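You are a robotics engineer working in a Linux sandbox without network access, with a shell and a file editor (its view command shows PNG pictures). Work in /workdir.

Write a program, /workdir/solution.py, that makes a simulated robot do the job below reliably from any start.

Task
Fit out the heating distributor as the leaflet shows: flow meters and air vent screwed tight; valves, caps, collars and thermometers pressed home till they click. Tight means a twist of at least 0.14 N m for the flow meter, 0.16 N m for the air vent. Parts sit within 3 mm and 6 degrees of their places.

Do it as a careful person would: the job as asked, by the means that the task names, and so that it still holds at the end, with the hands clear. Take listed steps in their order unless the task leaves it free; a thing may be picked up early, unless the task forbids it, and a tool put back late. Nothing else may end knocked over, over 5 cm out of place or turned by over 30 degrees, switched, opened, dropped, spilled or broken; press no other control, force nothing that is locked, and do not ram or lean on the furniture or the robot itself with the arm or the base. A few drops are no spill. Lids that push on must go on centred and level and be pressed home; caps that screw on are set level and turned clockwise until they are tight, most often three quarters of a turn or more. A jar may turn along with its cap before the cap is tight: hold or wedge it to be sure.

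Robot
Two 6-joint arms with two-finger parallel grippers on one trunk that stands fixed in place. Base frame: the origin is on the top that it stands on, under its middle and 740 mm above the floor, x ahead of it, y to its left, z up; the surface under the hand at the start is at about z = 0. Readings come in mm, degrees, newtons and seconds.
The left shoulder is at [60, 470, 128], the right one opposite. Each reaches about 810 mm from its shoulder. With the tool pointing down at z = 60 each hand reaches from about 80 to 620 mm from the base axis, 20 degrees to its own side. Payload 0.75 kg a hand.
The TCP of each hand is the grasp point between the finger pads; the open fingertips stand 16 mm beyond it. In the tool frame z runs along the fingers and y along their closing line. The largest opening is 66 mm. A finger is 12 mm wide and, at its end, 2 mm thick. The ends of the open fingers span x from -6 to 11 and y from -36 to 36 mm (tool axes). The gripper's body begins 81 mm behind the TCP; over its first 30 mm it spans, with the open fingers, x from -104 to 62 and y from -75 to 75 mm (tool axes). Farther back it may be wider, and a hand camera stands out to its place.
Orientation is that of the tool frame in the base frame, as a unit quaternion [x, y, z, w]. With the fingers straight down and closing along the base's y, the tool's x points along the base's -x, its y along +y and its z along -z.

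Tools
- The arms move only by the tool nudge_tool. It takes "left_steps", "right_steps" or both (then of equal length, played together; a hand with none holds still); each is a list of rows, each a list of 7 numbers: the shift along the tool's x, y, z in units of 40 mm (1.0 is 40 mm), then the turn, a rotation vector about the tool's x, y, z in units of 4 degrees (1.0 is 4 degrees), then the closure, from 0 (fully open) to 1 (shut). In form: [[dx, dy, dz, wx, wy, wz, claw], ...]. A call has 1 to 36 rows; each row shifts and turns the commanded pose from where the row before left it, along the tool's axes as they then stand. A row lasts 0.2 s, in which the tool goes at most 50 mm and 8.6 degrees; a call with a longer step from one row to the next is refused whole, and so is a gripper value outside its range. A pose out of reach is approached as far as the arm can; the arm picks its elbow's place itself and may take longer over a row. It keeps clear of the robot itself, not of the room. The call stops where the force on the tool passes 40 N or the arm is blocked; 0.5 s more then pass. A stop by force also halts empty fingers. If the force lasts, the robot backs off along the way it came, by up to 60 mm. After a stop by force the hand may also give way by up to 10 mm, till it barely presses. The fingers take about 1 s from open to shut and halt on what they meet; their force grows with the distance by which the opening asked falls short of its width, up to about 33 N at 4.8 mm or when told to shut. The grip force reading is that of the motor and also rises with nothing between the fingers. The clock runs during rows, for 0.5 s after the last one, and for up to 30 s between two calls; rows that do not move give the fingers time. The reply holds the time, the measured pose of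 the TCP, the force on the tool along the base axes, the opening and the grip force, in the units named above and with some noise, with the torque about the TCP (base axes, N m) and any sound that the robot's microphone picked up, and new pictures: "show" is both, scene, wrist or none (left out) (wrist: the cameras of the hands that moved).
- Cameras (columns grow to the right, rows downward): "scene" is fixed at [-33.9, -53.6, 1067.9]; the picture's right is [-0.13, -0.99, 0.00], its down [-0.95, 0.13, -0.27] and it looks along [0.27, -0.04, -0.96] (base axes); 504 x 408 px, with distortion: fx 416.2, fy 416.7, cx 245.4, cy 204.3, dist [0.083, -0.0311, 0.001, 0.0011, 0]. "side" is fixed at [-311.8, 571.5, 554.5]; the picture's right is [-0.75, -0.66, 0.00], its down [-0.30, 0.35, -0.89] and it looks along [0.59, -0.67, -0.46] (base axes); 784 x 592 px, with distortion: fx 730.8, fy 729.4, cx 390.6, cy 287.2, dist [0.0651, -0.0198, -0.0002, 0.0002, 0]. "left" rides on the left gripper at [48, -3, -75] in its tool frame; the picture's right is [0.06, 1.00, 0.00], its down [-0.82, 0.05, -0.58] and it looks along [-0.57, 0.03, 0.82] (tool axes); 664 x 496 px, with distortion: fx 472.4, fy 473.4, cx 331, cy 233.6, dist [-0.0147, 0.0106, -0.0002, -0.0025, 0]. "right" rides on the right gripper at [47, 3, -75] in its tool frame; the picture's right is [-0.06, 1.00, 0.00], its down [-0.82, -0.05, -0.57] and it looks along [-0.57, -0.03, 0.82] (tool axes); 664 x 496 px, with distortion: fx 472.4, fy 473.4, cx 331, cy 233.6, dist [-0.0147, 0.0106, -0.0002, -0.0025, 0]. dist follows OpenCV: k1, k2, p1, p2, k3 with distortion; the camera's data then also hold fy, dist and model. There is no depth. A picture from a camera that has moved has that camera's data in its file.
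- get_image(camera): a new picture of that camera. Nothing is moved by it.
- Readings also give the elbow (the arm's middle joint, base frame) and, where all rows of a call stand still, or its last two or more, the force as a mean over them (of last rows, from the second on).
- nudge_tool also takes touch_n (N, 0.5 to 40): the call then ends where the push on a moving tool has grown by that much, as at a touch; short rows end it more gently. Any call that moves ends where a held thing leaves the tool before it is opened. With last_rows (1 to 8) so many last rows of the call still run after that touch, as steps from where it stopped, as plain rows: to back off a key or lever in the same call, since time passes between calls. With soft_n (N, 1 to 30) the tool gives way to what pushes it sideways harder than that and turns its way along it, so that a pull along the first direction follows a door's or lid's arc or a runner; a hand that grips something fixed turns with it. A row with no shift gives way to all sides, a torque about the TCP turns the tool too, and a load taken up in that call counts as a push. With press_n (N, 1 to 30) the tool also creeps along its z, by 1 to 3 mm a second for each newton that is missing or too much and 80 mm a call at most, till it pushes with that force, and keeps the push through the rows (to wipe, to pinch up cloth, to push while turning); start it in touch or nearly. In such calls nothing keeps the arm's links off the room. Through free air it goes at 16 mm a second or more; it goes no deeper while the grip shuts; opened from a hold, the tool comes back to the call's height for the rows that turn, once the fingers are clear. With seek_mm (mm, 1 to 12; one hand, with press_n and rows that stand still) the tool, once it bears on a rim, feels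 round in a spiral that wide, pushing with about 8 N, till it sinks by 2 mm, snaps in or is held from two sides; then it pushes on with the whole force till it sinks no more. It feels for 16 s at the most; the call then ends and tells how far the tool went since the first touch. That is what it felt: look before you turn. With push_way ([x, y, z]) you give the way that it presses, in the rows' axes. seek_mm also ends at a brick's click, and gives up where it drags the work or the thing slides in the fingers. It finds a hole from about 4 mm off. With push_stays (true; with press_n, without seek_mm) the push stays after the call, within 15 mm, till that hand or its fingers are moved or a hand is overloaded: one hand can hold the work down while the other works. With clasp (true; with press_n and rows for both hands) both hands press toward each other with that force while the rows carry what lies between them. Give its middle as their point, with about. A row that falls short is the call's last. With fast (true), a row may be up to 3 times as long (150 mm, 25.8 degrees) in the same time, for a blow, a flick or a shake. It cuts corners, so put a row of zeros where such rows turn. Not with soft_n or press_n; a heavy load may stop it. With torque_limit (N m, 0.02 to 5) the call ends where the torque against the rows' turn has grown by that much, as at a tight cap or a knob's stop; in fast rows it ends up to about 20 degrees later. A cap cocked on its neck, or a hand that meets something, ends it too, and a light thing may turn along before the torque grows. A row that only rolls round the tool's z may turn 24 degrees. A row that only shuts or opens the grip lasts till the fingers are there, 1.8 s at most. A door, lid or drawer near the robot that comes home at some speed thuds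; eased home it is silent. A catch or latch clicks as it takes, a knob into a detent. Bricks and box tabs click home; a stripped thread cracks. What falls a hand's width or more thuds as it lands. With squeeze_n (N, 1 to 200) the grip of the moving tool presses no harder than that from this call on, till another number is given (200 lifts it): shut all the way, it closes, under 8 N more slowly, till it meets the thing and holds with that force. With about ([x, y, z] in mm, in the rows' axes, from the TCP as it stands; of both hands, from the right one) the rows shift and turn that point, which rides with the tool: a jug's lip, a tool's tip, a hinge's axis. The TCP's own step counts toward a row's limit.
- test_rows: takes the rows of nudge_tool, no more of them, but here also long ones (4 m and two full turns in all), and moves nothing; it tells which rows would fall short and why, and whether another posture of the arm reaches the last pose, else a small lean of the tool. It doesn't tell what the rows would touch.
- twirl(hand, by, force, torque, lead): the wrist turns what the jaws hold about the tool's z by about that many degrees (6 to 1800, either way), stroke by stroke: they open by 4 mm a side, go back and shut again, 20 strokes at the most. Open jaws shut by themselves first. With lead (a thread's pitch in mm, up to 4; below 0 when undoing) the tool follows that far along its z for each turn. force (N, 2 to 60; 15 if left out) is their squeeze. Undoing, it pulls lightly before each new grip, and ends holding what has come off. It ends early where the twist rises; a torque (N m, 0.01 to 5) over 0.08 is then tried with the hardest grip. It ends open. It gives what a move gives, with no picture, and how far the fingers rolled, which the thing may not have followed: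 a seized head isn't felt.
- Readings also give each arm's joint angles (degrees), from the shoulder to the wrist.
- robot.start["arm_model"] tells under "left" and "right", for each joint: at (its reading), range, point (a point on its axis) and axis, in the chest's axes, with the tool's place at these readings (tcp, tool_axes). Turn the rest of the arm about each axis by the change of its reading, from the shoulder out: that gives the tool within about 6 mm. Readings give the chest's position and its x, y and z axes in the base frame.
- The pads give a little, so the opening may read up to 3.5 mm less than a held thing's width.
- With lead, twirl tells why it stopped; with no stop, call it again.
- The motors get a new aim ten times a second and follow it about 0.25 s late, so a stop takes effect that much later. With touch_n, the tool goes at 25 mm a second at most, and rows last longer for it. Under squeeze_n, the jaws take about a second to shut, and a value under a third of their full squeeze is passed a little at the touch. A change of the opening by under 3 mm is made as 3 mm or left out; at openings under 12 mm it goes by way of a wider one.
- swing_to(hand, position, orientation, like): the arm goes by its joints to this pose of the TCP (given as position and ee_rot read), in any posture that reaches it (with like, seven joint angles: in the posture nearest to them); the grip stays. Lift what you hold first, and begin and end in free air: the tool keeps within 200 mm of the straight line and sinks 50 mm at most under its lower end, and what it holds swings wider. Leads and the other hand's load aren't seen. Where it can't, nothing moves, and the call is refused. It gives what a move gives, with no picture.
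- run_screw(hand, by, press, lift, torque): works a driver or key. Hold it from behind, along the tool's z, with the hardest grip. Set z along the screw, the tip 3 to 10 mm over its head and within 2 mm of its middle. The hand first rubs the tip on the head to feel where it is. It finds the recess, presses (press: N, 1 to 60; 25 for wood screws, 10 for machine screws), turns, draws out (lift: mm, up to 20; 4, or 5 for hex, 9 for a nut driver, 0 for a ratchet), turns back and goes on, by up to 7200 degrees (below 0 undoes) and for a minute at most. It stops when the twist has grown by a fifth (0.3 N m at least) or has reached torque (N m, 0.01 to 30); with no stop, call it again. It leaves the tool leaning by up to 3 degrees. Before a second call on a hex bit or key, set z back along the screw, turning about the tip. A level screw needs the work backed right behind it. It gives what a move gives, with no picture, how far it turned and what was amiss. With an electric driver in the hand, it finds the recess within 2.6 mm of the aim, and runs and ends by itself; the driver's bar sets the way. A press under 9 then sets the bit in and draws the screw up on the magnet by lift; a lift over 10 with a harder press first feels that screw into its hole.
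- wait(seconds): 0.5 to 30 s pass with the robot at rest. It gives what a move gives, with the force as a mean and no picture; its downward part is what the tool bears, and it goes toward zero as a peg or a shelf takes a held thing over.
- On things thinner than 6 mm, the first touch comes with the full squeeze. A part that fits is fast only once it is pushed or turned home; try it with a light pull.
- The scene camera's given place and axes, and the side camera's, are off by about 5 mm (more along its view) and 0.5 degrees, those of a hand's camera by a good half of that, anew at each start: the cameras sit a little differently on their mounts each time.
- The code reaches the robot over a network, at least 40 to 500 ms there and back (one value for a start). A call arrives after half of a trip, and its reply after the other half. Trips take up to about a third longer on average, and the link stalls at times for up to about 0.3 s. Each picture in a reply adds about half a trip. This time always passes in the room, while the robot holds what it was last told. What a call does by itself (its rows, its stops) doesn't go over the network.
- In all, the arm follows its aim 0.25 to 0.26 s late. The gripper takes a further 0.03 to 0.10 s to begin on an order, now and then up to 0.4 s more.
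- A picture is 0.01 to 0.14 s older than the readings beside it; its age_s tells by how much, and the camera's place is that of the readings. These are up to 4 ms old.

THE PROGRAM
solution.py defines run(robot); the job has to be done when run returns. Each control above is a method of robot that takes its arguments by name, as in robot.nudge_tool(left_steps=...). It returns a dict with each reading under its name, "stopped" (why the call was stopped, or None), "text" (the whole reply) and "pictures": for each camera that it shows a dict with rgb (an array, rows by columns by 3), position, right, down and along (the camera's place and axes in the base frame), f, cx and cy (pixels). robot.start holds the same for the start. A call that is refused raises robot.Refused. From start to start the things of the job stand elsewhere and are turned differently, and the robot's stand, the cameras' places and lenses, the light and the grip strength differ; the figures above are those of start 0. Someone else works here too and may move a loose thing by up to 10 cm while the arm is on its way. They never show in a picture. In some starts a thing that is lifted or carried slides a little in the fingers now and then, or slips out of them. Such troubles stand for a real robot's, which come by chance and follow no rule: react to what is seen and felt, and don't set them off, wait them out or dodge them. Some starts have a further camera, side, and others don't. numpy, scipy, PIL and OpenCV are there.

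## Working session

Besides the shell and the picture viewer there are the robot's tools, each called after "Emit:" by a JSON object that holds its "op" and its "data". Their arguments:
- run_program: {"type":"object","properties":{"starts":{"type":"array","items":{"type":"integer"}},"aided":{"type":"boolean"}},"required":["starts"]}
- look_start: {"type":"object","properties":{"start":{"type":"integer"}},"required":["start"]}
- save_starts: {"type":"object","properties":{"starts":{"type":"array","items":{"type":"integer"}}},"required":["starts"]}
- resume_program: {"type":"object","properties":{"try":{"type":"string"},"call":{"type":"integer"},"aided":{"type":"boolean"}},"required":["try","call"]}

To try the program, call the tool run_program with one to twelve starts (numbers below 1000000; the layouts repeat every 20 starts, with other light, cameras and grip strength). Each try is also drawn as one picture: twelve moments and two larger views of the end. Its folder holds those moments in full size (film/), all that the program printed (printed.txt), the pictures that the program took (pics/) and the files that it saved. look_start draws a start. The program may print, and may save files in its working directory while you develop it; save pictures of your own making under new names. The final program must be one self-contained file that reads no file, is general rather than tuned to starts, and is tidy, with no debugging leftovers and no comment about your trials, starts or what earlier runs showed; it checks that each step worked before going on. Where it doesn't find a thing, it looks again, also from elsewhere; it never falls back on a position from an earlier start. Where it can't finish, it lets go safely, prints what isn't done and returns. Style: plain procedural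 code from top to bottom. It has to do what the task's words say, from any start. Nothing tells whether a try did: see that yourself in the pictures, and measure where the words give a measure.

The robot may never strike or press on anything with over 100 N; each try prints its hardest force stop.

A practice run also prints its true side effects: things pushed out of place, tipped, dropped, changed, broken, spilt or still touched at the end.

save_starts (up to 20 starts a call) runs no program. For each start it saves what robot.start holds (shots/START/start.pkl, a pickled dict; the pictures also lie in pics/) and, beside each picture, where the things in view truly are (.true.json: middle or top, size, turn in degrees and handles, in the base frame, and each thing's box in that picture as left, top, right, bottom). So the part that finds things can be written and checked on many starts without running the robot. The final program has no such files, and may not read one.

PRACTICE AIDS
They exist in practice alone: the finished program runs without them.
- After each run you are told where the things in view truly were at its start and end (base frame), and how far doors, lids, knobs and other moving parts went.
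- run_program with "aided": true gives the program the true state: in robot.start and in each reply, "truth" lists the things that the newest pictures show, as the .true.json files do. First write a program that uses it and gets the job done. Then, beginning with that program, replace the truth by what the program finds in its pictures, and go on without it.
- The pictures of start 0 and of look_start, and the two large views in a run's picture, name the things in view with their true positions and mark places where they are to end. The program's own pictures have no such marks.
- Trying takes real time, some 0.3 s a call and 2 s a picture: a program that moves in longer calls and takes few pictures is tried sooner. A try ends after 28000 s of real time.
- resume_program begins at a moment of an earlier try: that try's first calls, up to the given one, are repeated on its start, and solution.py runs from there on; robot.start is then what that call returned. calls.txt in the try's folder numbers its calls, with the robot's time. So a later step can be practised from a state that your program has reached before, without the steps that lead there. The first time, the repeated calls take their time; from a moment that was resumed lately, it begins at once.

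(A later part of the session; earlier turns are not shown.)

View /workdir/v/end038.png

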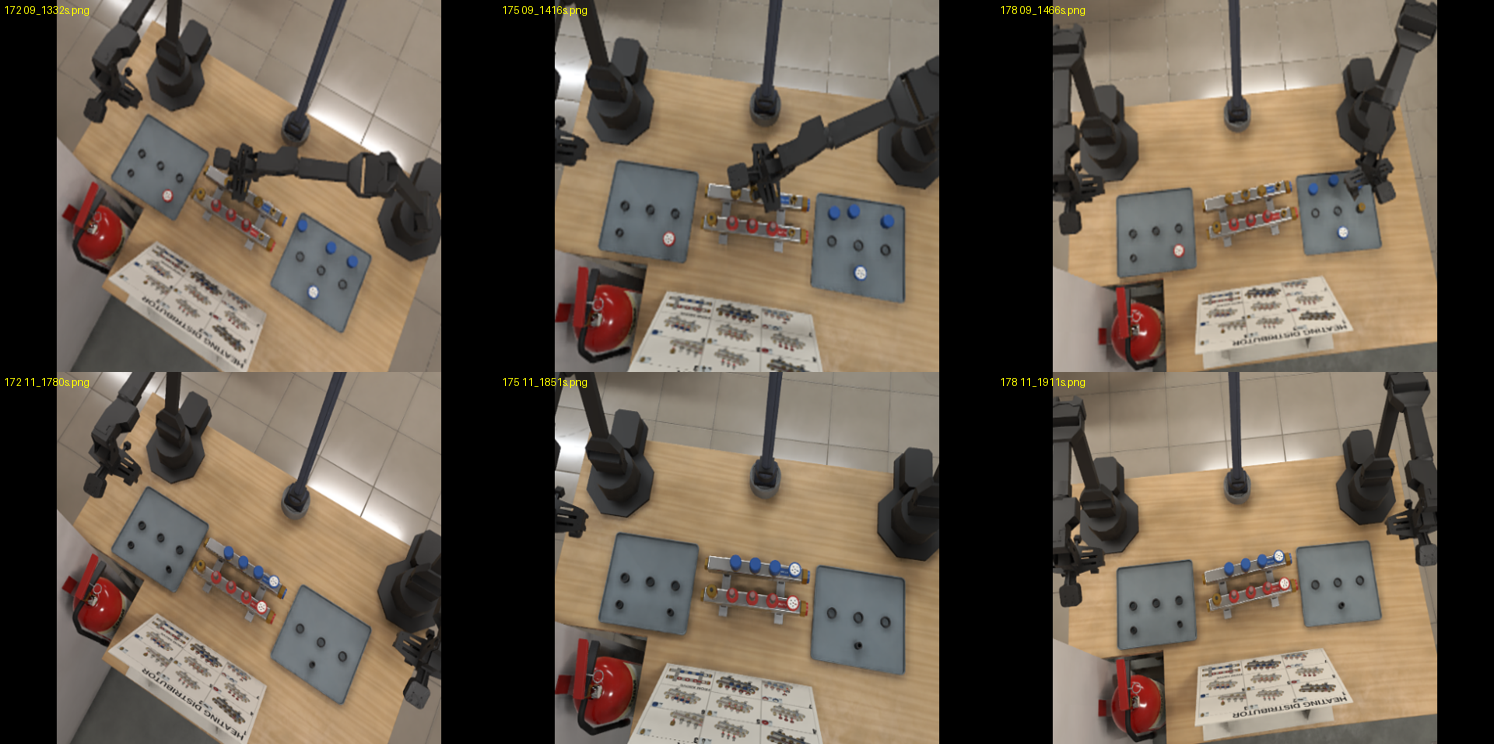

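```bash
cd /workdir; python - <<'E'
from PIL import Image, ImageDraw
import glob
fs=['runs/038_start172/pics/464_right.png','runs/038_start175/pics/484_right.png','runs/038_start178/pics/475_right.png']
fs+=[sorted(glob.glob(f'runs/038_start{s}/film/*.png'))[-1] for s in (166,173,199)]
W=Image.new('RGB',(3*498,2*372))
for i,f in enumerate(fs):
    im=Image.open(f).convert('RGB').resize((498,372)); ImageDraw.Draw(im).text((4,4),f[9:],fill=(255,255,0)); W.paste(im,(i%3*498,i//3*372))
W.save('v/end038b.png')
E
grep -h . runs/038_*/printed.txt | cut -c1-60 | sort | uniq -c
```

```text
      1 Setback: something has come to lie beside the collar
      1 Setback: the arm was stopped: stopped in row 1 (left hand): 
      1 Setback: the arm was stopped: stopped in row 4 (left hand): 
      1 Setback: the collar is not where it was
      2 Setback: the fingers did not get the flow meter
      1 Setback: the valve insert is not where it was
     12 The distributor is fitted out.
```

View /workdir/v/end038b.png

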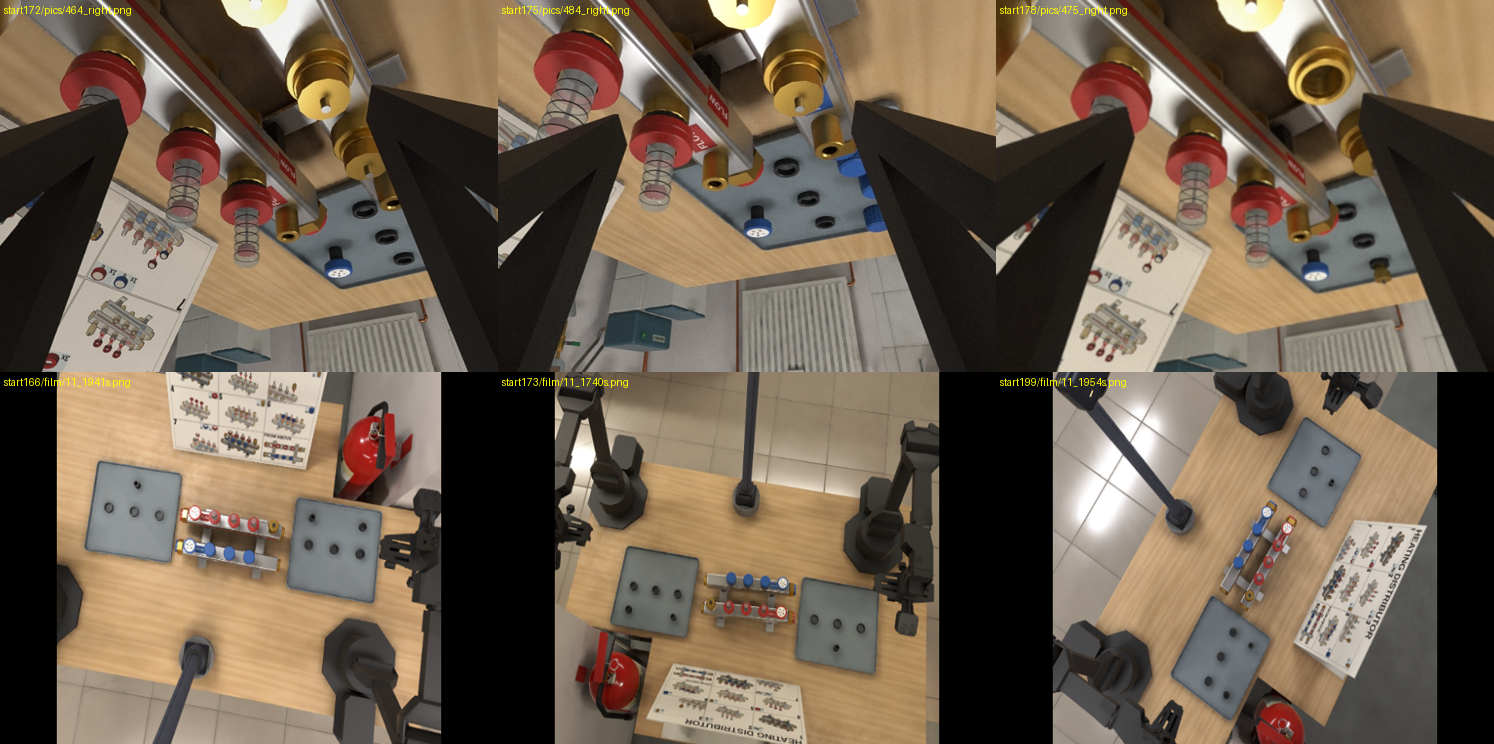

